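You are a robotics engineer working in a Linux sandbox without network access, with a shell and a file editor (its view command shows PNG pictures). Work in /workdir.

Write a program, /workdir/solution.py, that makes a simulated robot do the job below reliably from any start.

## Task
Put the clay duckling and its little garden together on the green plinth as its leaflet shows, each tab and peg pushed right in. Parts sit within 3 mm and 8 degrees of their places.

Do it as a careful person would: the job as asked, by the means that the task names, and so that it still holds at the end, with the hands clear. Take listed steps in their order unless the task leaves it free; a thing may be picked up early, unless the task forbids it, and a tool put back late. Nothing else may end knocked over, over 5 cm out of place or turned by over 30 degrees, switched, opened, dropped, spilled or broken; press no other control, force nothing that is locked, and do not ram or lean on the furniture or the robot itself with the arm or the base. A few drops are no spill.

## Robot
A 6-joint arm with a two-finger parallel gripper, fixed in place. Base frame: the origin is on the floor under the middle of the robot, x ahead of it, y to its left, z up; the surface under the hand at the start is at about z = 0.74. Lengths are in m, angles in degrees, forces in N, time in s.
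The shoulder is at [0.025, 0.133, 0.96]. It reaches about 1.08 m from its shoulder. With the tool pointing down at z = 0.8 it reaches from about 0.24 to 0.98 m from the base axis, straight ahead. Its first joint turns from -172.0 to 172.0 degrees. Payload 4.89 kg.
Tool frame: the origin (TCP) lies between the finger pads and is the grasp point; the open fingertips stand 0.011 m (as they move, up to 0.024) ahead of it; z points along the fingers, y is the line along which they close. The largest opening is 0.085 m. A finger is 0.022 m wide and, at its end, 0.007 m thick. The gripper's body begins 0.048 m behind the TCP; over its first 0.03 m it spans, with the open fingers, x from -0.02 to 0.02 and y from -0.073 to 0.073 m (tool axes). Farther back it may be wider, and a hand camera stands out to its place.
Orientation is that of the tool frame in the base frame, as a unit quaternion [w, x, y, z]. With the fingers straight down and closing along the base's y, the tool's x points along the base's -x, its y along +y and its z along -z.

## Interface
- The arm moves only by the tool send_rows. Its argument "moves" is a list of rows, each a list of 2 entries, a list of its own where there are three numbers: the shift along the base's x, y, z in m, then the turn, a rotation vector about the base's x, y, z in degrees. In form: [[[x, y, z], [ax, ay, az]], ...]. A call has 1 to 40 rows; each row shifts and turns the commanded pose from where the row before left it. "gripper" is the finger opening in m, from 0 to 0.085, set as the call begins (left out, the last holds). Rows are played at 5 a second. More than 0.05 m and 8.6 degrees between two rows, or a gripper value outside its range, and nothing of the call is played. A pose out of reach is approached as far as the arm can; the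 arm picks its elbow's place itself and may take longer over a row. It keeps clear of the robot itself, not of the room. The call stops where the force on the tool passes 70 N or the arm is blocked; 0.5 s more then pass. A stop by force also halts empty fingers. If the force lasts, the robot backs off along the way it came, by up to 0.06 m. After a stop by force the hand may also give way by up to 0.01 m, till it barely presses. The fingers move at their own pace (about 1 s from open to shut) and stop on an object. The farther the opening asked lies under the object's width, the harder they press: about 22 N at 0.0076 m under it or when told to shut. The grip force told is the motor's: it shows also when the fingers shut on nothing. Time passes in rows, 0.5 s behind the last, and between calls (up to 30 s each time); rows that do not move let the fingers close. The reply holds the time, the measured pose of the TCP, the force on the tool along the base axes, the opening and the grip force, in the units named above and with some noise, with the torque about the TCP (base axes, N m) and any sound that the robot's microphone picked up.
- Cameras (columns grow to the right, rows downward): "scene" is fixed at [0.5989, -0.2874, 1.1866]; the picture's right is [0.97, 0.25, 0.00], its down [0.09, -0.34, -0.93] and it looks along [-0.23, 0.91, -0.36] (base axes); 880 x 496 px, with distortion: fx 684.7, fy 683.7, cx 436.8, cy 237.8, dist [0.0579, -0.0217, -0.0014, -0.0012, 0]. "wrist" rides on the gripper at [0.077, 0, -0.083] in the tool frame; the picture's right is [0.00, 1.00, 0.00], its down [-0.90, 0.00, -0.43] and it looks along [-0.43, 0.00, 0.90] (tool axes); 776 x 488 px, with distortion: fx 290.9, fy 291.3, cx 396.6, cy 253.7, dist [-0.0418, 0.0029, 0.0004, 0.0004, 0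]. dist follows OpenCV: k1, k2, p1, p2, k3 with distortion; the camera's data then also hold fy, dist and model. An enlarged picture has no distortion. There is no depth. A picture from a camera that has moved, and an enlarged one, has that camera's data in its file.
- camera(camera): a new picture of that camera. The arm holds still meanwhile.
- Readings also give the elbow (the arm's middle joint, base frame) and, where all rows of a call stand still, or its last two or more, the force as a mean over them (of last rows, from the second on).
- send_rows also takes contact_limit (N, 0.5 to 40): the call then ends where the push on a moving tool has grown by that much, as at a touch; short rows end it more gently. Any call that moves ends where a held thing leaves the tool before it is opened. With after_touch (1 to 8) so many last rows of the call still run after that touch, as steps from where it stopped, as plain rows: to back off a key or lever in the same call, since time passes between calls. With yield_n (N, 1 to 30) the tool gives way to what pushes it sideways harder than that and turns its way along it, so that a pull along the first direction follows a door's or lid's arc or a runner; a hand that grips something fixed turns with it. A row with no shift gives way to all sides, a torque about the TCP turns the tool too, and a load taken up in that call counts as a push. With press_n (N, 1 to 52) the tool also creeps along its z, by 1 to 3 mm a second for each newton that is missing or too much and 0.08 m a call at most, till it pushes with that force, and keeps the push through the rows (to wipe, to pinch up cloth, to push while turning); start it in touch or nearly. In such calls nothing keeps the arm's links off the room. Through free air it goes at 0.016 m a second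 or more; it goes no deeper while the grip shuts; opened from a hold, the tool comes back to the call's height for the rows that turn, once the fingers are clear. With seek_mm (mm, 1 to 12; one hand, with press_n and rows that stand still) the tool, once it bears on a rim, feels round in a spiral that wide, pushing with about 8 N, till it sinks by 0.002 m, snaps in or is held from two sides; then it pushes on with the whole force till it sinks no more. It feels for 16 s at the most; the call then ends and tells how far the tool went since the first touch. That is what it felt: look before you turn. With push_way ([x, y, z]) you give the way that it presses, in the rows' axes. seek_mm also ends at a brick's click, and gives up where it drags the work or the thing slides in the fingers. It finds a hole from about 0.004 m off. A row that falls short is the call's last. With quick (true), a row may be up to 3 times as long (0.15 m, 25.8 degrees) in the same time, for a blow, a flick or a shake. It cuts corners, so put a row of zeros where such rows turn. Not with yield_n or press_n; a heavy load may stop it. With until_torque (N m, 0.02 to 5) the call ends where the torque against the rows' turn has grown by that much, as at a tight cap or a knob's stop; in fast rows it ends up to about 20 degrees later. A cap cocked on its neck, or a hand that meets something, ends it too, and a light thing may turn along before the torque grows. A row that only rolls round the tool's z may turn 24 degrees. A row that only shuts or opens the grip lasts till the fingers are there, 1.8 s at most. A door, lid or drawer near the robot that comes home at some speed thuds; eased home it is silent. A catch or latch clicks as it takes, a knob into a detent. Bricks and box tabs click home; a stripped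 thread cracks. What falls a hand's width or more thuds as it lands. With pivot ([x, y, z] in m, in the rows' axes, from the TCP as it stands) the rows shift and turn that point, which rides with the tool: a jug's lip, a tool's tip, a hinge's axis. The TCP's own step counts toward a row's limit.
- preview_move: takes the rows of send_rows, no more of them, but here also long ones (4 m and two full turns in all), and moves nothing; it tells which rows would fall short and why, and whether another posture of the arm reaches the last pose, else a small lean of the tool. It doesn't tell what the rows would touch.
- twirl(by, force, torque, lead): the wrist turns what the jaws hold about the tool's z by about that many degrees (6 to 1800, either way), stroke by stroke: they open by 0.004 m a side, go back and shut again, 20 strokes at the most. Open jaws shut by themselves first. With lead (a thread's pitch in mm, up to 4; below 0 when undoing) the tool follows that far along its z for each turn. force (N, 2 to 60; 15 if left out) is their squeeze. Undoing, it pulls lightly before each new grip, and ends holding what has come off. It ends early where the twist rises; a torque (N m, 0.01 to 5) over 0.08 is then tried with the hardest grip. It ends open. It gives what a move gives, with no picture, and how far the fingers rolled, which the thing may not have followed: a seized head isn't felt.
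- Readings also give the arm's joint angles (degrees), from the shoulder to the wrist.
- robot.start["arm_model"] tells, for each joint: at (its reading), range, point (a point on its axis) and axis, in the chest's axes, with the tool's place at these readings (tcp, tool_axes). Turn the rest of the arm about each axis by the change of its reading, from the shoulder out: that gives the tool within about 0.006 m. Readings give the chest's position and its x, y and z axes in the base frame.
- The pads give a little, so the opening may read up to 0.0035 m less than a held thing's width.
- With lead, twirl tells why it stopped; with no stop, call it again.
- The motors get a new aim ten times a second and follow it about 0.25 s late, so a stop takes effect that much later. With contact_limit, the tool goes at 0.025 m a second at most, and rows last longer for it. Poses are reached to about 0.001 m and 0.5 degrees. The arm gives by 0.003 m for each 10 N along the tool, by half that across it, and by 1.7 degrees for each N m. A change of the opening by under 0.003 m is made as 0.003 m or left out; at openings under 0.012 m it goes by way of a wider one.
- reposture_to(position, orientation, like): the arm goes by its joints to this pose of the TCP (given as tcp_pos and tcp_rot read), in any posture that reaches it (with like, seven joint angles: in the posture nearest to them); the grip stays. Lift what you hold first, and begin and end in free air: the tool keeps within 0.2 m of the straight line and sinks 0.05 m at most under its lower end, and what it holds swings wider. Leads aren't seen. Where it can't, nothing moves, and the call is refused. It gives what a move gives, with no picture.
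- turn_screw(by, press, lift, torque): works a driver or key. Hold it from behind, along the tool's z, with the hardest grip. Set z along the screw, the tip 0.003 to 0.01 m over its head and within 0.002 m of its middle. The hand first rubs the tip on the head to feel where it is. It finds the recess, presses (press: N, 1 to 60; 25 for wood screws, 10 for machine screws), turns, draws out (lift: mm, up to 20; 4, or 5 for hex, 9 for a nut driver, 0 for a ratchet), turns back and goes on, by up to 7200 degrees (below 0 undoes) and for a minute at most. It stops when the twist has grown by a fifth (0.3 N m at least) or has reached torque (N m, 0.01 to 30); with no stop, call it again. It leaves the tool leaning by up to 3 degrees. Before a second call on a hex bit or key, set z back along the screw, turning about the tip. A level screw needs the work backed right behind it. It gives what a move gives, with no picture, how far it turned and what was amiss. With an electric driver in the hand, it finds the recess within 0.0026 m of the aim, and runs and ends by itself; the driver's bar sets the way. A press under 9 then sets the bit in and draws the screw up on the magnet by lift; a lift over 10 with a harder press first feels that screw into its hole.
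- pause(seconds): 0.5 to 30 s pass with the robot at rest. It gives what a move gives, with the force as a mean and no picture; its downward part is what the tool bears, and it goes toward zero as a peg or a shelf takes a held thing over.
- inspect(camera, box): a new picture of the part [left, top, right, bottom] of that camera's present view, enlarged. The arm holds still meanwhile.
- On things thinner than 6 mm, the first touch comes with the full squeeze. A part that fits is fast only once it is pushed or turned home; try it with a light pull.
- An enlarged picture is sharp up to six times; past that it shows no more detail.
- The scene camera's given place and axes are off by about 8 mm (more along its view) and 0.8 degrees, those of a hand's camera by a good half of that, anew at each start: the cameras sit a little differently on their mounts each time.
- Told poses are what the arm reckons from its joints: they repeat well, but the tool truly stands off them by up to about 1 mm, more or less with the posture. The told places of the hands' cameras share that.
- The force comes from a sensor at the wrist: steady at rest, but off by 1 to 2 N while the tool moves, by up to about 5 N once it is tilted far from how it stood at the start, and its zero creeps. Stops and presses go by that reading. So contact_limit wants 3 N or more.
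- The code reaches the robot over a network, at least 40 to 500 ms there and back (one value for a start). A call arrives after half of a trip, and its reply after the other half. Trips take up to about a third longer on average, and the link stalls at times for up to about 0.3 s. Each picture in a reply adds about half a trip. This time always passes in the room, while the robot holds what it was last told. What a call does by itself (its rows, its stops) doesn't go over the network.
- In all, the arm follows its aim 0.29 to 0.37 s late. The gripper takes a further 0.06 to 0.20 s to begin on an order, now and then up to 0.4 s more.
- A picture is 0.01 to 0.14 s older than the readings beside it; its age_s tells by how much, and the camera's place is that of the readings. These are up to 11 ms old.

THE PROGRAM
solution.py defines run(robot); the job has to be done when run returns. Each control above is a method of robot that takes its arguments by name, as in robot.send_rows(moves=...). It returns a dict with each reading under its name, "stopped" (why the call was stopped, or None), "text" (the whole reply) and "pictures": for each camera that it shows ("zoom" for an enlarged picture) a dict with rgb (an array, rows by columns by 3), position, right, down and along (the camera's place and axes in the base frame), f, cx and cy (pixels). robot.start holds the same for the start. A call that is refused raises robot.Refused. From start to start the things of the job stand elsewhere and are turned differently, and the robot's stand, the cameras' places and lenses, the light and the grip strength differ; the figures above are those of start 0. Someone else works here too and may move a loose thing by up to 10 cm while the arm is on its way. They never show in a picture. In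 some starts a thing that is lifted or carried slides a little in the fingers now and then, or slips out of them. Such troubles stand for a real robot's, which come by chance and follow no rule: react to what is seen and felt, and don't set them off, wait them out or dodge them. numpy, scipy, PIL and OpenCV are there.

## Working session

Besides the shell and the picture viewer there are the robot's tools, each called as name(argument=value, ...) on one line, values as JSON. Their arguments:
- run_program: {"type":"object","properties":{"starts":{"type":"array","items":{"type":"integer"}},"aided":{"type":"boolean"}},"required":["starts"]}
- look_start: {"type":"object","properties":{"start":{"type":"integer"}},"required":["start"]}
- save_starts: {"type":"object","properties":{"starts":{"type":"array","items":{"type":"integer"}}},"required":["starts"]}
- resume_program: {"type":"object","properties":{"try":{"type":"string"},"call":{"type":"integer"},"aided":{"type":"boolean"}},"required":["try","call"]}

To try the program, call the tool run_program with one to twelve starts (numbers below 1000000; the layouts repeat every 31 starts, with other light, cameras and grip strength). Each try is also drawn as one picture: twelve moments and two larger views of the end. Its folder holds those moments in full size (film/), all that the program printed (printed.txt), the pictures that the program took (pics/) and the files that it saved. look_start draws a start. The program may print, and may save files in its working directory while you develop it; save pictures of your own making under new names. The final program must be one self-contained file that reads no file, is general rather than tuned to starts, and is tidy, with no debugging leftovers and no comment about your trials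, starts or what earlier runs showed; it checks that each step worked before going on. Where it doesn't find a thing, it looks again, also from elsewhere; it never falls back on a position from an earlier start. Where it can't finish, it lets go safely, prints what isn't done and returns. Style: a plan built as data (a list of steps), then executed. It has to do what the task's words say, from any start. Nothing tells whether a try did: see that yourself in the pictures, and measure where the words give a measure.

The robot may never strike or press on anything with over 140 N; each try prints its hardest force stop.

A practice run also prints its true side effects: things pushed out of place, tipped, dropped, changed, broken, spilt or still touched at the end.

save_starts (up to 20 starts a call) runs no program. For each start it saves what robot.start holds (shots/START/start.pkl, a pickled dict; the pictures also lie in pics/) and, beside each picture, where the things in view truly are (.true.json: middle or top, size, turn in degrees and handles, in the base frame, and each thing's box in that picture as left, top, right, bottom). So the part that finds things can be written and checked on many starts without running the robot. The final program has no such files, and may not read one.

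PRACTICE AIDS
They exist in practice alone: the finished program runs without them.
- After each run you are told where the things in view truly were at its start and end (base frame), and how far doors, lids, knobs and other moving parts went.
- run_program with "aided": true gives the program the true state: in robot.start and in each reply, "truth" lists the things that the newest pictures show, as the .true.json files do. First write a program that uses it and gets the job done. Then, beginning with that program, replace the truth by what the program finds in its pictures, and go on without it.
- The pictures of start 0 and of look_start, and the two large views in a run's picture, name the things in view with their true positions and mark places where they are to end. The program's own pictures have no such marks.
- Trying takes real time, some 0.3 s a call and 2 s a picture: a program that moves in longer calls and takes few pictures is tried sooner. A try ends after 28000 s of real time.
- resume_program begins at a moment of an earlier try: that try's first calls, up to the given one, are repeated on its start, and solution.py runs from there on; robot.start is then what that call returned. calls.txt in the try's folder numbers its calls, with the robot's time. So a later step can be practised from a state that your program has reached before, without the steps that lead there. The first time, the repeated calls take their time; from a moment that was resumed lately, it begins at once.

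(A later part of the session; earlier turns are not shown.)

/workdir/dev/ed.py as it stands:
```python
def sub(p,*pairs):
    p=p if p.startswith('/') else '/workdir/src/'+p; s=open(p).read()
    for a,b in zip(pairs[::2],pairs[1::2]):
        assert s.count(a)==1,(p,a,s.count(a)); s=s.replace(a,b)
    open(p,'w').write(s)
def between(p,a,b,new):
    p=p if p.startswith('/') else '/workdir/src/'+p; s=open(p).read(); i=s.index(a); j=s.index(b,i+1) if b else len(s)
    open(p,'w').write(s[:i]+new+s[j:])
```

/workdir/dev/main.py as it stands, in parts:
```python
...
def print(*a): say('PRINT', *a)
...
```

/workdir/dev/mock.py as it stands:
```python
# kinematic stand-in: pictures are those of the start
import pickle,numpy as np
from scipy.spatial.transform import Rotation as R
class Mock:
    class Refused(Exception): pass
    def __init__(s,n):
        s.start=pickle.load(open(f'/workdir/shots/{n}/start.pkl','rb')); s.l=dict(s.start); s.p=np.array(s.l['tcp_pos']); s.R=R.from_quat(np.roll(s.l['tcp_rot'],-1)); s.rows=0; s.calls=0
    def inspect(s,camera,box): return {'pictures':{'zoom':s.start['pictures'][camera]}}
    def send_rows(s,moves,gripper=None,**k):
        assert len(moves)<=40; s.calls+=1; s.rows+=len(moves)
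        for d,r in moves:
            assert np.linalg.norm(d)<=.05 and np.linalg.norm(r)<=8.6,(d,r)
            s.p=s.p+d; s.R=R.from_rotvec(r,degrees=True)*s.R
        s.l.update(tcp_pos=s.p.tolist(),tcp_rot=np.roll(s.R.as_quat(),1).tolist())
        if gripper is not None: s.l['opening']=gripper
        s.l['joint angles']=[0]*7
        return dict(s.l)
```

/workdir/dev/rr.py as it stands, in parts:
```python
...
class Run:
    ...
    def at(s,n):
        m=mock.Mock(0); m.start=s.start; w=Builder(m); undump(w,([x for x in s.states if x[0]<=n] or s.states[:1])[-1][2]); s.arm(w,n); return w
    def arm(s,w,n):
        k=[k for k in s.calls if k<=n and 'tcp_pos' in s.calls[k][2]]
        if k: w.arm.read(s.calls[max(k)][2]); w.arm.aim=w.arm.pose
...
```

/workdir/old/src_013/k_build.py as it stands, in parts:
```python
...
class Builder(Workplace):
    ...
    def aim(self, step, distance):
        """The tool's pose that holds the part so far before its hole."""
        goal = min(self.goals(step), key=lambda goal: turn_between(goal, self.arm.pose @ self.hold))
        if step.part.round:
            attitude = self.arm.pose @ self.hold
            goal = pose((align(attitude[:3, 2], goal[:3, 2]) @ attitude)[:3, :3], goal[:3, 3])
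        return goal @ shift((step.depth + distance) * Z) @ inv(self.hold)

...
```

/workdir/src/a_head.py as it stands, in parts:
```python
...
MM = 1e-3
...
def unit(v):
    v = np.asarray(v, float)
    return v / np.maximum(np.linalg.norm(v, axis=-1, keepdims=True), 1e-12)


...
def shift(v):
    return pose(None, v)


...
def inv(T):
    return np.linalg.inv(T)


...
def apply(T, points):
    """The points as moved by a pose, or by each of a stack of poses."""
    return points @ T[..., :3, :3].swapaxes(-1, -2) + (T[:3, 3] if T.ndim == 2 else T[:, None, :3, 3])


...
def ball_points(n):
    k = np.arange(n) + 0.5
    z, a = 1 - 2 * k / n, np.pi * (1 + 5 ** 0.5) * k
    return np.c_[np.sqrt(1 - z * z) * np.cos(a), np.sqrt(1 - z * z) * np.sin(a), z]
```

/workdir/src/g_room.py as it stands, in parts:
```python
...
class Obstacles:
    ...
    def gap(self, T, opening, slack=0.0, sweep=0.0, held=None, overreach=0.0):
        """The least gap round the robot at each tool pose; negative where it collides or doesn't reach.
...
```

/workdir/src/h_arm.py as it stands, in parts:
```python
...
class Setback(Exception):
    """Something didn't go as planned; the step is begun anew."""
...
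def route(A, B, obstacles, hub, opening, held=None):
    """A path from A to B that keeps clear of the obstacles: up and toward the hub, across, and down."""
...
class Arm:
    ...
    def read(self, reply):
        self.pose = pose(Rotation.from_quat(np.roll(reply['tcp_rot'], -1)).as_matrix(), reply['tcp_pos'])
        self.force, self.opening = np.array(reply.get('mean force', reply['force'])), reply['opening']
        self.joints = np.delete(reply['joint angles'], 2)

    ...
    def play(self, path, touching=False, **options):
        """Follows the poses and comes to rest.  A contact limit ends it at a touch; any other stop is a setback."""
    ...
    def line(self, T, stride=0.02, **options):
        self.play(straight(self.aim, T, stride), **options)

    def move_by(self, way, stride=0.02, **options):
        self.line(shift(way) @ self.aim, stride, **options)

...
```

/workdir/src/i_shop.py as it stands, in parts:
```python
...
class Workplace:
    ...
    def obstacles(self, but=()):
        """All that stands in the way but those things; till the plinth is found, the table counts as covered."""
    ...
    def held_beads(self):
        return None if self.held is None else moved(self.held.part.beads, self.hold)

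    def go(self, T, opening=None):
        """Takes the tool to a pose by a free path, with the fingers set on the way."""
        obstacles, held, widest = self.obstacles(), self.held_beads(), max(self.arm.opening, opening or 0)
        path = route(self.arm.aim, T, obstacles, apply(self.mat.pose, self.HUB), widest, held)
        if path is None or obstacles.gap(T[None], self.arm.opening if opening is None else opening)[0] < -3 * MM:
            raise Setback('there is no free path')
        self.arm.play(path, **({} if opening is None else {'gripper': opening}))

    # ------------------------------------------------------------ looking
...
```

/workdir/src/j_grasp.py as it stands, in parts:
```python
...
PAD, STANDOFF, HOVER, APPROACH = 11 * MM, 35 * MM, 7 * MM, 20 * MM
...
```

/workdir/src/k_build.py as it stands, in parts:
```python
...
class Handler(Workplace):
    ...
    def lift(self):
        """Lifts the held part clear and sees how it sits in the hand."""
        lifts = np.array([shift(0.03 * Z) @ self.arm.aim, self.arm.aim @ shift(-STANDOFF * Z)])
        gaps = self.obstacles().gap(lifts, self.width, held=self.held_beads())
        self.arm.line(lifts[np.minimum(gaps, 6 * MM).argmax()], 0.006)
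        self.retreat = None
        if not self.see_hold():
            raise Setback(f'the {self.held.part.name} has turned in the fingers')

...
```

View /tmp/a.png

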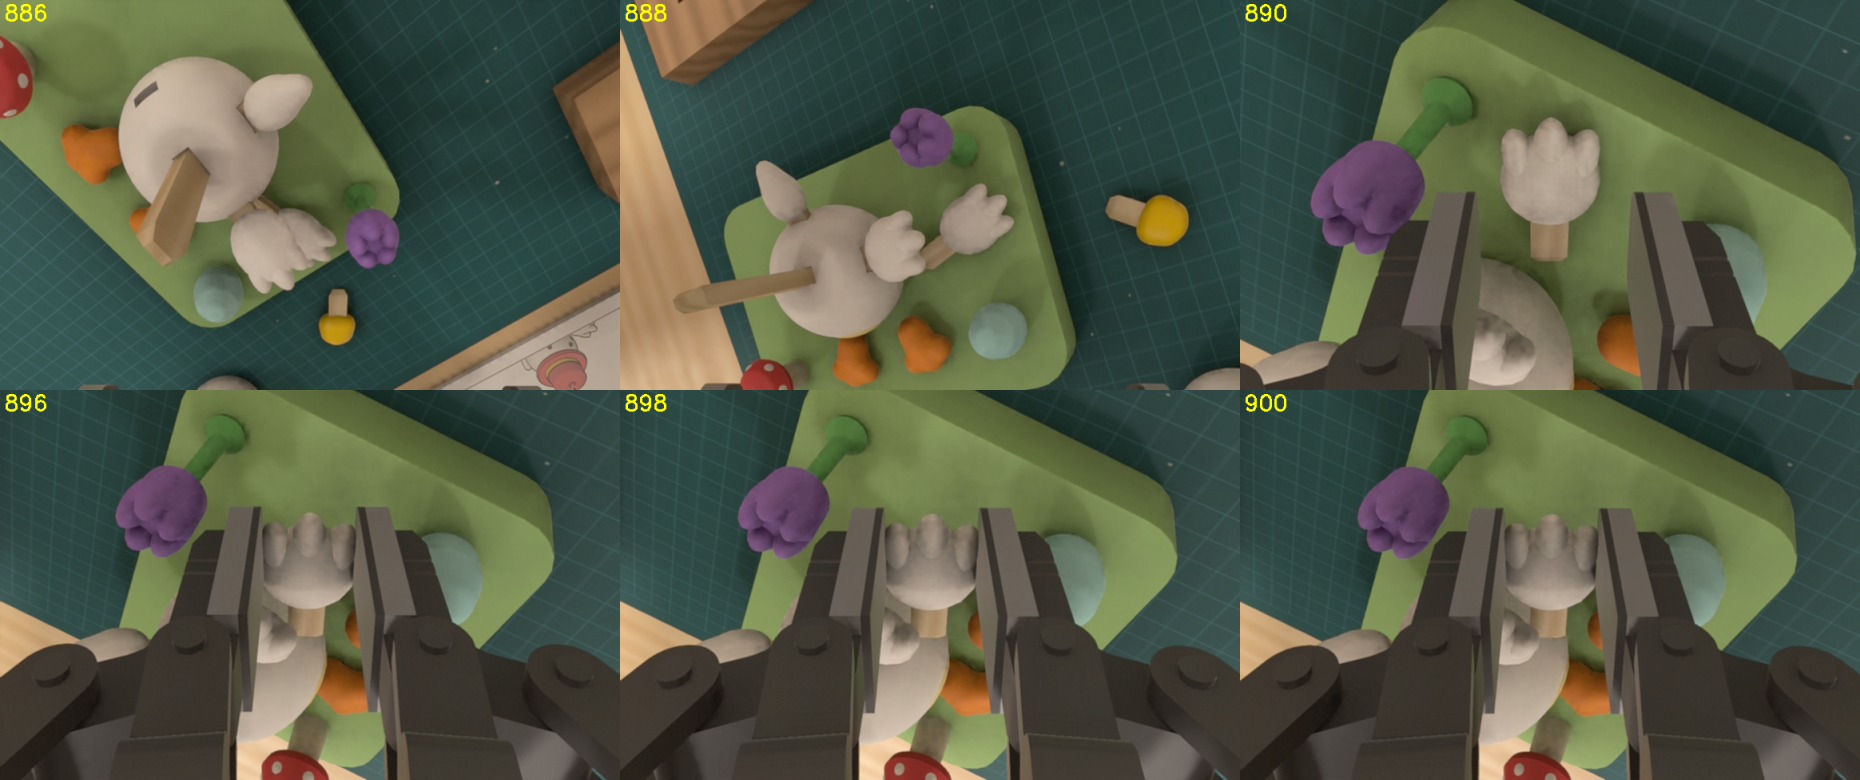

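```bash
cd /workdir && grep -E "PRINT|grasp_for|stroke_for|find |survey|lay_down|take|see_hold" runs/034_start2212/log.txt | awk '/find .*wing/{f=1} f' | cut -c1-175 | head -88; cat > /tmp/f7.py <<'EOF'
import sys; sys.path.insert(0,'/workdir/dev')
from rr import *
R=Run('034_start2212',False); w=R.at(898); ob=w.obstacles(); T=w.arm.pose; hb=w.held_beads()
print('leeway',w.leeway)
for name,v in (('up',Z),('back',-T[:3,2]),('x',T[:3,0]),('-x',-T[:3,0])):
    P=np.array([shift(v*d*MM)@T for d in range(0,60,5)]); print(name,ob.gap(P,w.arm.opening,held=hb)*1000,ob.gap(P,w.arm.opening)*1000)
EOF
python3 /tmp/f7.py
```

```text
#405 t782 find (3.1s) wing s0.77 t83.5 y-43.0 r17 [e[ 0.7 -0.2  0.3] t83 y-43.0]
#405 t782 grasp_for (3.2s) wing cost 17.2/5.6 w22.3 lean 2>21 goal z0.756 t102 y[-0.97  0.26  0.  ]
#416 t809 take (0.1s) opening 21.7
#418 t811 see_hold (0.2s) True wing s0.79 t82.8 y-42.5 r17 [e[ 1.4 -0.4  1.1] t83 y-43.0] d[ 0.18 -0.36  0.36] r[ 0.46  0.3  -0.04]
PRINT right wing: the arm was stopped (stopped in row 24: the held thing left the tool)
#432 t841 survey (7.8s) plinth s0.78 t0.0 y46.0 [e[ 1.1 -0.5  0.1] t0 y46.0]; head s0.54 t0.2 y135.8 [e[ 0.9 -0.6  1.1] t0 y135.0]; wing s0.48 t80.8 y50.5 r27 [e[ 0.6 -0.2 -0.
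#436 t855 find (2.8s) wing s0.67 t83.1 y49.4 r17 [e[ 0.4  0.3 -0. ] t83 y50.0]
#436 t855 grasp_for (3.9s) wing cost 18.6/5.0 w43.5 lean 0>22 goal z0.761 t102 y[ 0.43 -0.02 -0.9 ]
#448 t884 take (0.1s) opening 43.1
#450 t887 see_hold (0.2s) True wing s0.68 t83.3 y49.8 r16 [e[ 0.9 -0.2  0.2] t83 y50.0] d[ 0.1  -0.65  0.13] r[ 0.4   1.   -0.42]
#461 t908 lay_down (2.2s) wing s0.68 t102.1 y37.8 r6 [e[ 6.5 -4.7  6.8] t97 y50.0]
#465 t915 find (2.7s) wing s0.65 t97.0 y49.9 r-11 [e[ 0.5 -0.2  0.2] t97 y50.0]
#465 t915 grasp_for (2.6s) wing cost 9.1/9.0 w22.4 lean 60>24 goal z0.790 t61 y[ 0.99  0.13 -0.  ]
#472 t934 take (0.1s) opening 22.3
#474 t936 see_hold (0.2s) True wing s0.47 t96.7 y50.8 r-11 [e[-0.2 -1.   0.3] t97 y51.0] d[0.49 0.36 0.35] r[ 0.58  0.02 -1.  ]
PRINT right wing: the arm was stopped (stopped in row 11: the held thing left the tool)
#488 t961 survey (8.0s) plinth s0.78 t0.0 y45.9 [e[ 0.3 -0.9  0. ] t0 y46.0]; head s0.64 t0.6 y135.0 [e[-0.4 -1.2  0.4] t0 y135.0]; wing s0.56 t103.1 y-157.2 r5 [e[ 0.7 -1.   
#492 t977 find (2.8s) wing s0.74 t102.0 y-159.1 r6 [e[ 1.4 -0.4  0.6] t102 y-159.0]
#492 t977 grasp_for (5.0s) wing cost 13.8/3.8 w22.5 lean 0>0 goal z0.756 t102 y[ 0.99 -0.11 -0.01]
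#503 t1002 take (0.1s) opening 22.3
#505 t1004 see_hold (0.2s) True wing s0.63 t101.8 y-159.4 r5 [e[0.7 0.3 0.8] t101 y-159.0] d[ 0.37 -0.1   0.34] r[ 1.04 -0.14  0.16]
#517 t1027 lay_down (1.8s) wing s0.63 t102.0 y157.3 r6 [e[1.8 1.5 2.6] t83 y160.0]
#521 t1034 find (2.7s) wing s0.75 t82.7 y-85.5 r18 [e[ 0.5 -0.4  0.3] t83 y-86.0]
#521 t1034 grasp_for (3.4s) wing cost 23.0/22.0 w21.8 lean 23>13 goal z0.790 t61 y[ 0.97 -0.26  0.  ]
PRINT right wing: the fingers missed the wing
#535 t1071 find (2.5s) wing s0.67 t102.0 y-106.0 r-5 [e[ 0.3 -0.5  0.6] t102 y74.0]
#535 t1071 grasp_for (6.6s) wing cost 10.4/8.9 w22.5 lean 37>5 goal z0.790 t61 y[ 1.    0.08 -0.03]
#544 t1094 take (0.1s) opening 22.3
PRINT right wing: the arm was stopped (stopped in row 3: the held thing left the tool)
#547 t1098 see_hold (0.1s) False wing s0.04 t101.8 y-107.5 r-5 [e[-2.1 -0.5 -1.9] t83 y28.0] d[0. 0. 0.] r[0. 0. 0.]
#559 t1120 lay_down (0.1s) wing s0.04 t102.0 y-144.0 r-5 [e[-6.9 -6.8  3.7] t86 y50.0]
#563 t1127 find (2.8s) wing s0.74 t84.6 y-129.8 r-15 [e[ 0.8 -0.2 -0.2] t86 y50.0]
#563 t1127 grasp_for (4.3s) wing cost 20.4/19.8 w21.8 lean 52>33 goal z0.790 t61 y[0.96 0.24 0.11]
#569 t1146 take (0.1s) opening 22.0
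#571 t1148 see_hold (0.2s) True wing s0.50 t83.4 y-134.1 r-16 [e[0.9 0.4 0.6] t85 y46.0] d[-0.34  0.16  0.69] r[-2.11 -1.52  3.35]
#577 t1158 see_hold (0.3s) True wing s0.75 t62.4 y136.3 r-0 [e[ 1.8 -0.4  0.3] t62 y-44.0] d[-0.29  0.95 -0.71] r[0.35 1.65 0.49]
#580 t1161 see_hold (0.3s) True wing s0.79 t60.7 y136.5 r1 [e[ 0.9 -0.3  0.2] t60 y-44.0] d[0.26 0.39 0.35] r[-0.17 -0.19 -0.34]
PRINT right wing: the arm was stopped (stopped in row 3: the held thing left the tool)
#598 t1194 survey (7.3s) plinth s0.78 t0.0 y46.0 [e[ 1.  -0.5  0.2] t0 y46.0]; head s0.53 t0.6 y132.3 [e[ 0.9 -0.4  2.4] t0 y135.0]; wing s0.56 t78.4 y153.3 r0 [e[ 0.5 -0.   0
#602 t1208 find (5.3s) wing s0.74 t82.1 y-13.5 r-76 [e[ 0.   0.3 -0.1] t83 y-14.0]
#602 t1208 grasp_for (6.9s) wing cost 36.5/11.7 w43.8 lean 23>64 goal z0.752 t84 y[ 0.2  -0.31  0.93]
#602 t1208 stroke_for (6.2s) wing way[43.3 25.   0. ] z[ 0.02  0.   -1.  ] y[0. 1. 0.] at[45.23  4.03 33.7 ]
#636 t1288 find (4.0s) wing s0.75 t82.8 y-175.8 r81 [e[ 0.4 -0.2 -0.3] t82 y9.0]
#636 t1288 grasp_for (7.4s) wing cost 37.1/11.7 w43.9 lean 23>58 goal z0.752 t84 y[-0.15  0.31  0.94]
#636 t1288 stroke_for (6.5s) None
PRINT right wing: the fingers missed the wing
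#651 t1337 find (3.3s) wing s0.80 t84.4 y-16.9 r-74 [e[ 0.3 -0.5 -0.3] t84 y-16.0]
#651 t1337 grasp_for (7.1s) wing cost 38.8/10.0 w12.9 lean 16>55 goal z0.759 t95 y[0. 1. 0.]
#651 t1337 stroke_for (6.6s) None
PRINT right wing: the wing is not where it was
#661 t1387 find (14.7s) wing s0.74 t83.4 y159.8 r18 [e[ 1.8 -0.9 -0.6] t83 y160.0]
#661 t1387 grasp_for (3.8s) wing cost 28.5/6.3 w45.9 lean 0>32 goal z0.747 t84 y[-0.04 -0.11  0.99]
#679 t1423 take (0.1s) opening 45.6
#681 t1425 see_hold (0.2s) True wing s0.63 t83.5 y159.4 r17 [e[ 1.2 -1.   0.4] t83 y160.0] d[ 0.01 -0.42 -0.02] r[ 0.19 -0.3   0.27]
#692 t1448 lay_down (2.3s) wing s0.63 t83.8 y103.1 r-15 [e[0.2 1.3 2.3] t83 y104.0]
#696 t1455 find (3.1s) wing s0.73 t83.1 y103.8 r18 [e[-0.4 -0.4  0.5] t83 y104.0]
#696 t1455 grasp_for (4.6s) wing cost 31.5/27.1 w21.8 lean 15>15 goal z0.790 t61 y[ 0.97 -0.26 -0.  ]
PRINT right wing: the fingers missed the wing
#709 t1492 find (2.9s) wing s0.76 t102.2 y108.0 r5 [e[ 0.7 -0.7  1.1] t102 y108.0]
#709 t1492 grasp_for (8.0s) wing cost 16.5/15.9 w22.6 lean 30>12 goal z0.790 t61 y[1. 0. 0.]
#718 t1519 take (0.1s) opening 22.3
#720 t1521 see_hold (0.2s) True wing s0.58 t102.3 y107.8 r6 [e[ 0.8 -0.2  1. ] t102 y108.0] d[-0.2   0.48 -0.09] r[-0.34  0.06 -0.05]
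PRINT right wing: the arm was stopped (stopped in row 15: the held thing left the tool)
#734 t1548 survey (10.3s) plinth s0.42 t0.0 y42.0 [e[ 1.  -0.3  0. ] t0 y42.0]; head s0.58 t0.9 y133.6 [e[ 1.  -1.2 -0.2] t0 y135.0]; wing s0.73 t82.0 y108.9 r-8 [e[ 1.1 -0.1 
#738 t1566 find (3.5s) wing s0.78 t81.9 y109.3 r-9 [e[0.6 0.  0.3] t82 y109.0]
#738 t1566 grasp_for (4.4s) wing cost 13.4/12.8 w22.3 lean 7>16 goal z0.790 t61 y[0.99 0.14 0.1 ]
#746 t1591 take (0.1s) opening 22.0
#748 t1593 see_hold (0.2s) True wing s0.76 t83.6 y105.3 r-11 [e[ 1.2 -0.4  1.1] t83 y105.0] d[-0.25  2.52 -0.76] r[1.17 1.52 4.34]
#754 t1600 see_hold (0.2s) True wing s0.77 t59.6 y132.6 r1 [e[ 0.5 -1.1  0.2] t60 y132.0] d[-0.37 -0.35  0.66] r[-0.7  -0.59 -0.24]
#757 t1603 see_hold (0.3s) True wing s0.72 t60.1 y132.0 r0 [e[ 0.6 -0.5  0.1] t60 y132.0] d[-0.11  0.05  0.39] r[-0.23 -0.52  0.12]
PRINT left wing: no wing is to be seen
#787 t1648 survey (6.7s) plinth s0.80 t0.0 y42.0 [e[ 1.  -0.2 -0. ] t0 y42.0]; head s0.54 t0.3 y135.7 [e[ 1.  -0.6  1.2] t0 y135.0]; wing s0.43 t116.6 y52.4 r63 [e[0.6 0.6 3.3
#791 t1662 find (3.5s) wing s0.76 t82.3 y159.9 r72 [e[-0.1 -0.3  0.4] t83 y-20.0]
#791 t1662 grasp_for (6.4s) wing cost 19.0/10.7 w37.6 lean 8>7 goal z0.747 t82 y[-0.28  0.56  0.78]
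#791 t1662 stroke_for (6.2s) None
PRINT left wing: the fingers missed the wing
#810 t1718 find (3.5s) wing s0.73 t82.3 y-176.9 r76 [e[ 0.7 -1.  -0.3] t82 y5.0]
#810 t1718 grasp_for (7.2s) wing cost 25.8/19.8 w30.8 lean 15>15 goal z0.748 t82 y[-0.23  0.75  0.62]
#810 t1718 stroke_for (6.8s) None
PRINT left wing: the fingers missed the wing
#821 t1756 find (3.4s) wing s0.64 t76.7 y-107.1 r77 [e[-0.1 -1.   0.8] t77 y73.0]
#821 t1756 grasp_for (8.0s) None
#821 t1756 stroke_for (7.2s) None
#821 t1756 grasp_for (8.1s) None
#821 t1756 stroke_for (7.2s) None
PRINT left wing: the wing cannot be gripped
#825 t1794 find (3.4s) wing s0.71 t76.8 y-109.5 r77 [e[ 0.4 -1.1  0.9] t77 y73.0]
#825 t1794 grasp_for (8.1s) None
leeway 0.0
up [-0.78 -3.95 -5.4  -0.9   3.47  8.17 12.48 16.99 21.63 25.   25.   25.  ] [ 3.8   3.45  4.67  7.74 11.81 16.3  20.98 25.   25.   25.   25.   25.  ]
back [-0.78 -2.44 -3.23 -0.3   4.3   8.74 13.41 18.21 23.07 25.   25.   25.  ] [ 3.8   4.37  5.94  9.23 13.34 17.83 22.5  25.   25.   25.   25.   25.  ]
x [-0.78  0.86  3.1   6.21  9.83 12.5  15.39 18.81 19.68 20.85 22.68 21.94] [ 3.8   8.66  9.26  9.38 10.43 12.5  15.39 18.81 22.64 25.   25.   21.94]
-x [-0.78 -1.39 -5.55 -6.88 -8.36 -7.87 -6.88 -6.33 -5.55 -2.55 -0.64 -1.19] [ 3.8  -0.55 -5.55 -6.88 -6.88 -6.88 -6.88 -6.33 -5.55 -2.55 -0.64 -1.19]
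```

```bash
cd /workdir && python3 - <<'EOF'
exec(open('/workdir/dev/ed.py').read())
sub('i_shop.py','''    def go(self, T, opening=None):
''','''    def disengage(self):
        """Moves the hand a short way into the open: upward, unless another line is freer."""
        ways, lengths = np.vstack([Z, -self.arm.aim[:3, 2], ball_points(100)]), np.array([6, 12, 20, 32]) * MM
        T = np.array([shift(way * length) @ self.arm.aim for way in ways for length in lengths])
        gaps = self.obstacles().gap(T, self.arm.opening, held=self.held_beads()).reshape(len(ways), -1)
        merit = np.minimum(gaps, lengths / 5).sum(1) + 0.03 * gaps[:, -1] + 5 * MM * ways[:, 2]
        self.arm.move_by(lengths[-1] * ways[merit.argmax()], 0.006)

    def go(self, T, opening=None):
''','''        path = route(self.arm.aim, T, obstacles, apply(self.mat.pose, self.HUB), widest, held)
        if path is None or obstacles.gap(T[None], self.arm.opening if opening is None else opening)[0] < -3 * MM:
            raise Setback('there is no free path')
        self.arm.play(path, **({} if opening is None else {'gripper': opening}))
''','''        if obstacles.gap(T[None], self.arm.opening if opening is None else opening)[0] > -3 * MM:
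            for _ in range(2):
                path = route(self.arm.aim, T, obstacles, apply(self.mat.pose, self.HUB), widest, held)
                if path is not None:
                    return self.arm.play(path, **({} if opening is None else {'gripper': opening}))
                self.disengage()
        raise Setback('there is no free path')
''')
sub('k_build.py','''        lifts = np.array([shift(0.03 * Z) @ self.arm.aim, self.arm.aim @ shift(-STANDOFF * Z)])
        gaps = self.obstacles().gap(lifts, self.width, held=self.held_beads())
        self.arm.line(lifts[np.minimum(gaps, 6 * MM).argmax()], 0.006)
''','''        self.disengage()
''')
EOF
python3 dev/build.py dev/harness.py dev/main.py
cat > /tmp/f8.py <<'EOF'
import sys,re; sys.path.insert(0,'/workdir/dev')
from rr import *
def probe(w):
    got=[]; w.arm.move_by=lambda way,*a,**k: got.append(way); w.disengage(); v=unit(got[0]); ob=w.obstacles()
    f=lambda v:(ob.gap(np.array([shift(v*d*MM)@w.arm.aim for d in (0,6,12,20,32)]),w.arm.opening,held=w.held_beads())*1000).round(1)
    return v,f(v),f(Z)
R=Run('034_start2212',False); w=R.at(898); print(probe(w))
for d in ('034_start2212','034_start2203','033_start2191','033_start2175','033_start2182'):
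    R=Run(d,False); k=0
    for n in [int(m) for m in re.findall(r'#(\d+) t\d+ take',open(f'/workdir/runs/{d}/log.txt').read())]:
        w=R.at(n); t=min(w.loose,key=lambda t:np.linalg.norm(t.middle-apply(w.arm.pose,0.02*Z))); w.loose.remove(t); w.held,w.hold=t,inv(w.arm.pose)@t.pose; w.leeway=0
        t0=time.time(); v,a,b=probe(w); k+=1
        if v[2]<.999: print(d,n,t.part.name,v,a,b,round(time.time()-t0,2))
    print(d,k,'takes')
EOF
python3 /tmp/f8.py
```

```text
(array([ 0.71, -0.31,  0.63]), array([-0.8,  0.8,  3.4,  9.4, 20.3]), array([-0.8, -4.2, -3.7,  3.5, 14.3]))
034_start2212 86 foot [-0.22  0.11  0.97] [ 0.7  6.5 12.3 17.6 22.6] [ 0.7  6.7 11.5 12.9 15.3] 0.03
034_start2212 146 toadstool [ 0.07 -0.11  0.99] [1.2 3.6 4.4 5.4 7. ] [1.2 2.8 2.8 2.8 2.8] 0.05
034_start2212 347 tail [ 0.05 -0.13  0.99] [0.6 4.9 5.6 6.7 8.2] [0.6 4.1 4.1 4.1 4.1] 0.03
034_start2212 746 wing [ 0.05 -0.13  0.99] [ 0.6  6.6 12.5 14.9 21.6] [ 0.6  6.6 12.5 13.  19.4] 0.03
034_start2212 894 wing [ 0.61 -0.04  0.79] [-1.4  1.2  4.2  6.3  8.5] [-1.4 -1.2 -2.9 -4.2 -5.7] 0.06
034_start2212 19 takes
034_start2203 305 foot [ 0.05 -0.13  0.99] [ 1.6  7.6 13.5 16.1 17.6] [ 1.6  7.6 13.5 13.5 13.5] 0.03
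034_start2203 367 toadstool [ 0.05 -0.13  0.99] [1.9 6.5 7.2 8.3 9.8] [1.9 5.7 5.7 5.7 5.7] 0.05
034_start2203 21 takes
033_start2191 185 tulip [-0.22  0.11  0.97] [ 0.6  6.4 12.3 17.7 23.8] [ 0.6  6.6 12.6 15.2 17.8] 0.03
033_start2191 341 tail [ 0.05 -0.13  0.99] [0.7 6.  6.8 7.8 9.4] [0.7 5.2 5.2 5.2 5.2] 0.02
033_start2191 587 wing [ 0.05 -0.13  0.99] [ 0.5  6.4 11.4 12.4 14. ] [0.5 6.5 9.8 9.8 9.8] 0.03
033_start2191 814 bobble [0.3  0.09 0.95] [ 0.8  6.1  8.  12.3 20.3] [ 0.8  4.2  4.3  7.9 11.6] 0.04
033_start2191 18 takes
033_start2175 236 egg [ 0.2  -0.17  0.97] [ 1.2  7.   9.8 11.9 15. ] [1.2 6.7 6.7 6.7 6.7] 0.03
033_start2175 363 wing [-0.22  0.11  0.97] [ 0.7  6.5 12.3 17.3 23.9] [ 0.7  6.7 12.3 16.1 17.5] 0.03
033_start2175 463 wing [ 0.05 -0.13  0.99] [0.7 4.2 5.  6.  7.6] [0.7 3.5 3.5 3.5 3.5] 0.03
033_start2175 652 beak [-0.22  0.11  0.97] [0.3 1.5 2.  4.8 6.1] [ 0.3  0.1  0.1  0.7 12.7] 0.03
033_start2175 18 takes
033_start2182 149 foot [ 0.05 -0.13  0.99] [ 1.5  7.4  9.  10.  11.6] [1.5 7.4 7.4 7.5 7.5] 0.03
033_start2182 249 tulip [ 0.05 -0.13  0.99] [0.5 5.5 6.3 7.3 8.9] [0.5 4.7 4.7 4.7 4.8] 0.03
033_start2182 396 tail [ 0.05 -0.13  0.99] [ 0.5  6.5 10.7 11.7 13.3] [0.5 6.5 9.1 9.1 9.2] 0.03
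033_start2182 587 wing [0.3  0.09 0.95] [-0.3  0.6  1.4  3.5  8.7] [-0.3 -0.3 -0.3  2.1  7.1] 0.05
033_start2182 24 takes
```

```bash
cd /workdir && ls && ls runs | tail -20 && cat dev/cfg.py && wc -l src/*.py solution.py
```

```text
__pycache__
dev
old
pics
runs
shots
solution.py
src
start0
033_start2179
033_start2182
033_start2183
033_start2184
033_start2189
033_start2191
033_start2194
033_start2196
034_start2182
034_start2201
034_start2203
034_start2205
034_start2207
034_start2208
034_start2211
034_start2212
034_start2216
034_start2217
034_start2218
034_start2219

   103 src/a_head.py
    34 src/b0_paint.py
   137 src/b_shape.py
   208 src/c_kit.py
   165 src/d_vision.py
   214 src/e_search.py
   103 src/f_kin.py
    89 src/g_room.py
   134 src/h_arm.py
   365 src/i_shop.py
   143 src/j_grasp.py
   494 src/k_build.py
  2303 solution.py
  4492 total
```

```bash
cd /workdir && cat dev/build.py && cat dev/harness.py && cat dev/main.py
```

```text
import sys,glob,os
# build.py [extra files...] : concatenates src/*.py (up to the given prefix with -u X) and extras into solution.py
a=sys.argv[1:]; upto='~'
if a and a[0]=='-u': upto=a[1]+'~'; a=a[2:]
fs=[f for f in sorted(glob.glob('/workdir/src/*.py')) if os.path.basename(f)<upto]+a
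open('/workdir/solution.py','w').write(''.join(open(f).read() for f in fs))


# ================================================================ development harness (not part of the final program)
import pickle as _pk, builtins as _b, traceback as _tb, time as _time
_log = open('log.txt', 'w', buffering=1)
def say(*a): _b.print(*a, file=_log)
np.set_printoptions(precision=2, suppress=True, linewidth=200)
class Rec:
    def __init__(s, robot):
        s.r, s.f, s.n, s.t, s.truth = robot, open('rec.pkl', 'wb'), 0, 0, robot.start.get('truth')
        s.wall = {}
        s.start, s.Refused = robot.start, robot.Refused
        s.put('start', {}, dict(robot.start))
    def put(s, *x): _pk.dump(x, s.f); s.f.flush()
    def __getattr__(s, name):
        def call(**k):
            t0 = _time.time(); r = getattr(s.r, name)(**k); s.wall[name] = s.wall.get(name, 0) + _time.time() - t0; s.n += 1; s.t = r.get('t', s.t); s.truth = r.get('truth', s.truth); s.put(name, k, dict(r)); return r
        return call
def state(w):
    d = lambda t: None if t is None else (t.part.name, t.pose, t.score)
    return dict(mat=d(w.mat), leaflet=d(w.leaflet), plinth=d(w.plinth), held=d(w.held), blocks=[d(t) for t in w.blocks], built=[d(t) for t in w.built],
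                loose=[d(t) for t in w.loose], mounts=dict(w.mounts), gains=copy.deepcopy(w.gains), tool=w.arm.pose, opening=w.arm.opening)


# ---- dev: logging wrappers, checkpoints, resume (config in /workdir/dev/cfg.py)
import os as _os
CFG = {}
exec(open('/workdir/dev/cfg.py').read(), CFG)
_P = {p.name: p for p in LOOSE_PARTS + BLOCKS + [PLINTH, MAT, LEAFLET, EASEL]}
def dump(w):
    d = lambda t: None if t is None else (t.part.name, t.pose, t.score, t.near)
    s = {k: d(getattr(w, k)) for k in ('mat', 'leaflet', 'plinth', 'held')}
    s.update({k: [d(t) for t in getattr(w, k)] for k in ('blocks', 'loose')})
    s['done'] = {k: d(t) for k, t in w.done.items()}; s['grasp'] = w.grasp and tuple(w.grasp)
    s['plain'] = copy.deepcopy({k: v for k, v in vars(w).items() if k not in s and k not in ('robot', 'arm')})
    s['arm'] = {k: v for k, v in vars(w.arm).items() if k != 'robot'}
    return s
def undump(w, s):
    def mk(d):
        if d is None: return None
        t = Thing(_P[d[0].replace('leaflet', 'easel')], d[1]); t.score, t.near = d[2:]; return t
    for k in ('mat', 'leaflet', 'plinth', 'held'): setattr(w, k, mk(s[k]))
    for k in ('blocks', 'loose'): setattr(w, k, [mk(d) for d in s[k]])
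    w.done = {k: mk(d) for k, d in s['done'].items()} if 'done' in s else {st.name: mk(d) for st, d in zip(PLAN, s['built'])}
    w.grasp = s.get('grasp') and Grasp(*(s['grasp'] + (0,))[:6])
    vars(w).update(copy.deepcopy(s['plain'])); vars(w.arm).update(s['arm'])
def vs_truth(w, t):
    c = [x for x in (w.robot.truth or []) if np.linalg.norm(t.middle - x['centre']) < .03 and t.part.name in x['name'] and not (t.part.name == 'hat' and 'bobble' in x['name'])]
    s = f"{t.part.name} s{t.score:.2f} t{angle(t.pose[:3, 2], Z):.1f} y{bearing(t.pose[:3, 0]):.1f}" + (f" r{np.degrees(np.arcsin(t.pose[2, 0])):.0f}" if t.part is WING else '')
    if c:
        x = min(c, key=lambda x: np.linalg.norm(t.middle - x['centre'])); s += f" [e{((t.middle - x['centre']) * 1000).round(1)} t{x.get('tilt')} y{x.get('yaw')}]"
    return s
def wrap(cls, name, after=None, before=None):
    if not hasattr(cls, name): return
    f = getattr(cls, name)
    def g(self, *a, **k):
        t0 = _time.process_time(); b = before(self, *a, **k) if before else None
        r = f(self, *a, **k)
        if after:
            m = after(self, r, b, *a, **k)
            if m: say(f"#{self.robot.n} t{self.robot.t:.0f} {name} ({_time.process_time() - t0:.1f}s) {m}")
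        return r
    setattr(cls, name, g)
def _ck(w, step=None):
    n = step.name if step else 'end'; w.robot.put('state', n, (w.robot.n, dump(w))); say(f"#{w.robot.n} t{w.robot.t:.0f} == attempt {n}")
def _hd(A, B):
    return f"d{(B[:3, 3] - A[:3, 3]) * 1000} r{np.degrees(rotvec(B @ inv(A)))}"
def _g(t, g):
    return 'None' if g is None else f"{t.part.name} cost {g.cost:.1f}/{g.risk:.1f} w{g.width * 1000:.1f} lean {angle((t.pose @ g.pose)[:3, 2], -Z):.0f}>{angle((g.goal @ g.pose)[:3, 2], -Z):.0f} goal z{g.goal[2, 3]:.3f} t{angle(g.goal[:3, 2], Z):.0f} y{g.pose[:3, 1]}"
wrap(Builder, 'regain', before=_ck)
wrap(Builder, 'survey', lambda w, r, b, *a: w.robot.put('state', 'survey', (w.robot.n, dump(w))) or '; '.join(vs_truth(w, t) for t in [w.plinth] + w.loose))
wrap(Builder, 'find', lambda w, r, b, *a: w.robot.put('state', 'found', (w.robot.n, dump(w))) or vs_truth(w, r))
wrap(Builder, 'grasp_for', lambda w, g, b, t, *a: _g(t, g))
wrap(Builder, 'stroke_for', lambda w, r, b, t: 'None' if r is None else f'{t.part.name} way{r[1] * 1000} z{r[0][:3, 2]} y{r[0][:3, 1]} at{apply(inv(w.mat.pose), t.middle) * 1000}')
wrap(Builder, 'as_held', lambda w, g, b, *a: 'None' if g is None else f"cost {g.cost:.1f}")
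wrap(Builder, 'take', lambda w, r, b, *a: f"opening {w.arm.opening * 1000:.1f}")
wrap(Builder, 'see_hold', lambda w, r, b, *a, **k: f'{r} ' + vs_truth(w, w.held) + ' ' + _hd(b, w.hold), lambda w, *a, **k: w.hold)
wrap(Builder, 'read_socket', lambda w, r, b, *a, **k: vs_truth(w, w.carried()))
wrap(Builder, 'follow', lambda w, r, b, f, *a, **k: f'{r} ' + vs_truth(w, f) + ' ' + _hd(b, f.pose), lambda w, f, *a, **k: f.pose)
wrap(Builder, 'compare', lambda w, r, b, st, t, *a: vs_truth(w, t) + ' | ' + vs_truth(w, w.host(st)) + ' err %.1f %.1f %.1f' % tuple(np.array(w.seat_error(st, t)) * [1000, 1000, 1]))
wrap(Builder, 'lay_down', lambda w, r, b, *a: vs_truth(w, w.loose[-1]))
wrap(Builder, 'review', before=lambda w: say(f'#{w.robot.n} t{w.robot.t:.0f} == attempt review'))
def _f0(a, d, *x, **k): a.trace = (d, a.pose[:3, 3], [])
def _f1(a, r, b, *x, **k):
    tr = a.trace[2]; a.trace = None; return f"gone {r * 1000:.1f}/{x[1] * 1000:.1f}: " + ' '.join(tr)
wrap(Arm, 'feel', _f1, _f0)
def _play(a, r, b, *x, **k):
    tr = getattr(a, 'trace', None)
    if tr:
        f = a.force - a.tare; p = -f @ tr[0]; tr[2].append(f"{(a.pose[:3, 3] - tr[1]) @ tr[0] * 1000:.1f}:{p:.1f}/{np.linalg.norm(f + p * tr[0]):.1f}")
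wrap(Arm, 'play', _play)
def print(*a): say('PRINT', *a)
_run, _init = run, Builder.__init__
def run(robot):
    r = Rec(robot); saved = None
    if CFG.get('resume'):
        d, n = CFG['resume']
        with open(f'/workdir/runs/{d}/rec.pkl', 'rb') as f:
            while True:
                x = _pk.load(f)
                if x[0] == 'start': r.start = x[2]; r.put(*x)
                if x[0] == 'state' and x[2][0] == n: saved = x[2][1]; r.n = n; break
    def init(w, robot):
        _init(w, robot)
        if saved: undump(w, saved)
    Builder.__init__ = init
    if CFG.get('only'): PLAN[:] = [s for s in PLAN if s.name in CFG['only']]
    try:
        if CFG.get('patch'): exec(CFG['patch'], globals())
        _run(r)
        say('END ok')
    except Exception:
        say(_tb.format_exc())
    say('time', r.t, 'wall', r.wall, 'cpu', _time.process_time(), 'rss', __import__('resource').getrusage(0).ru_maxrss // 1000)
```

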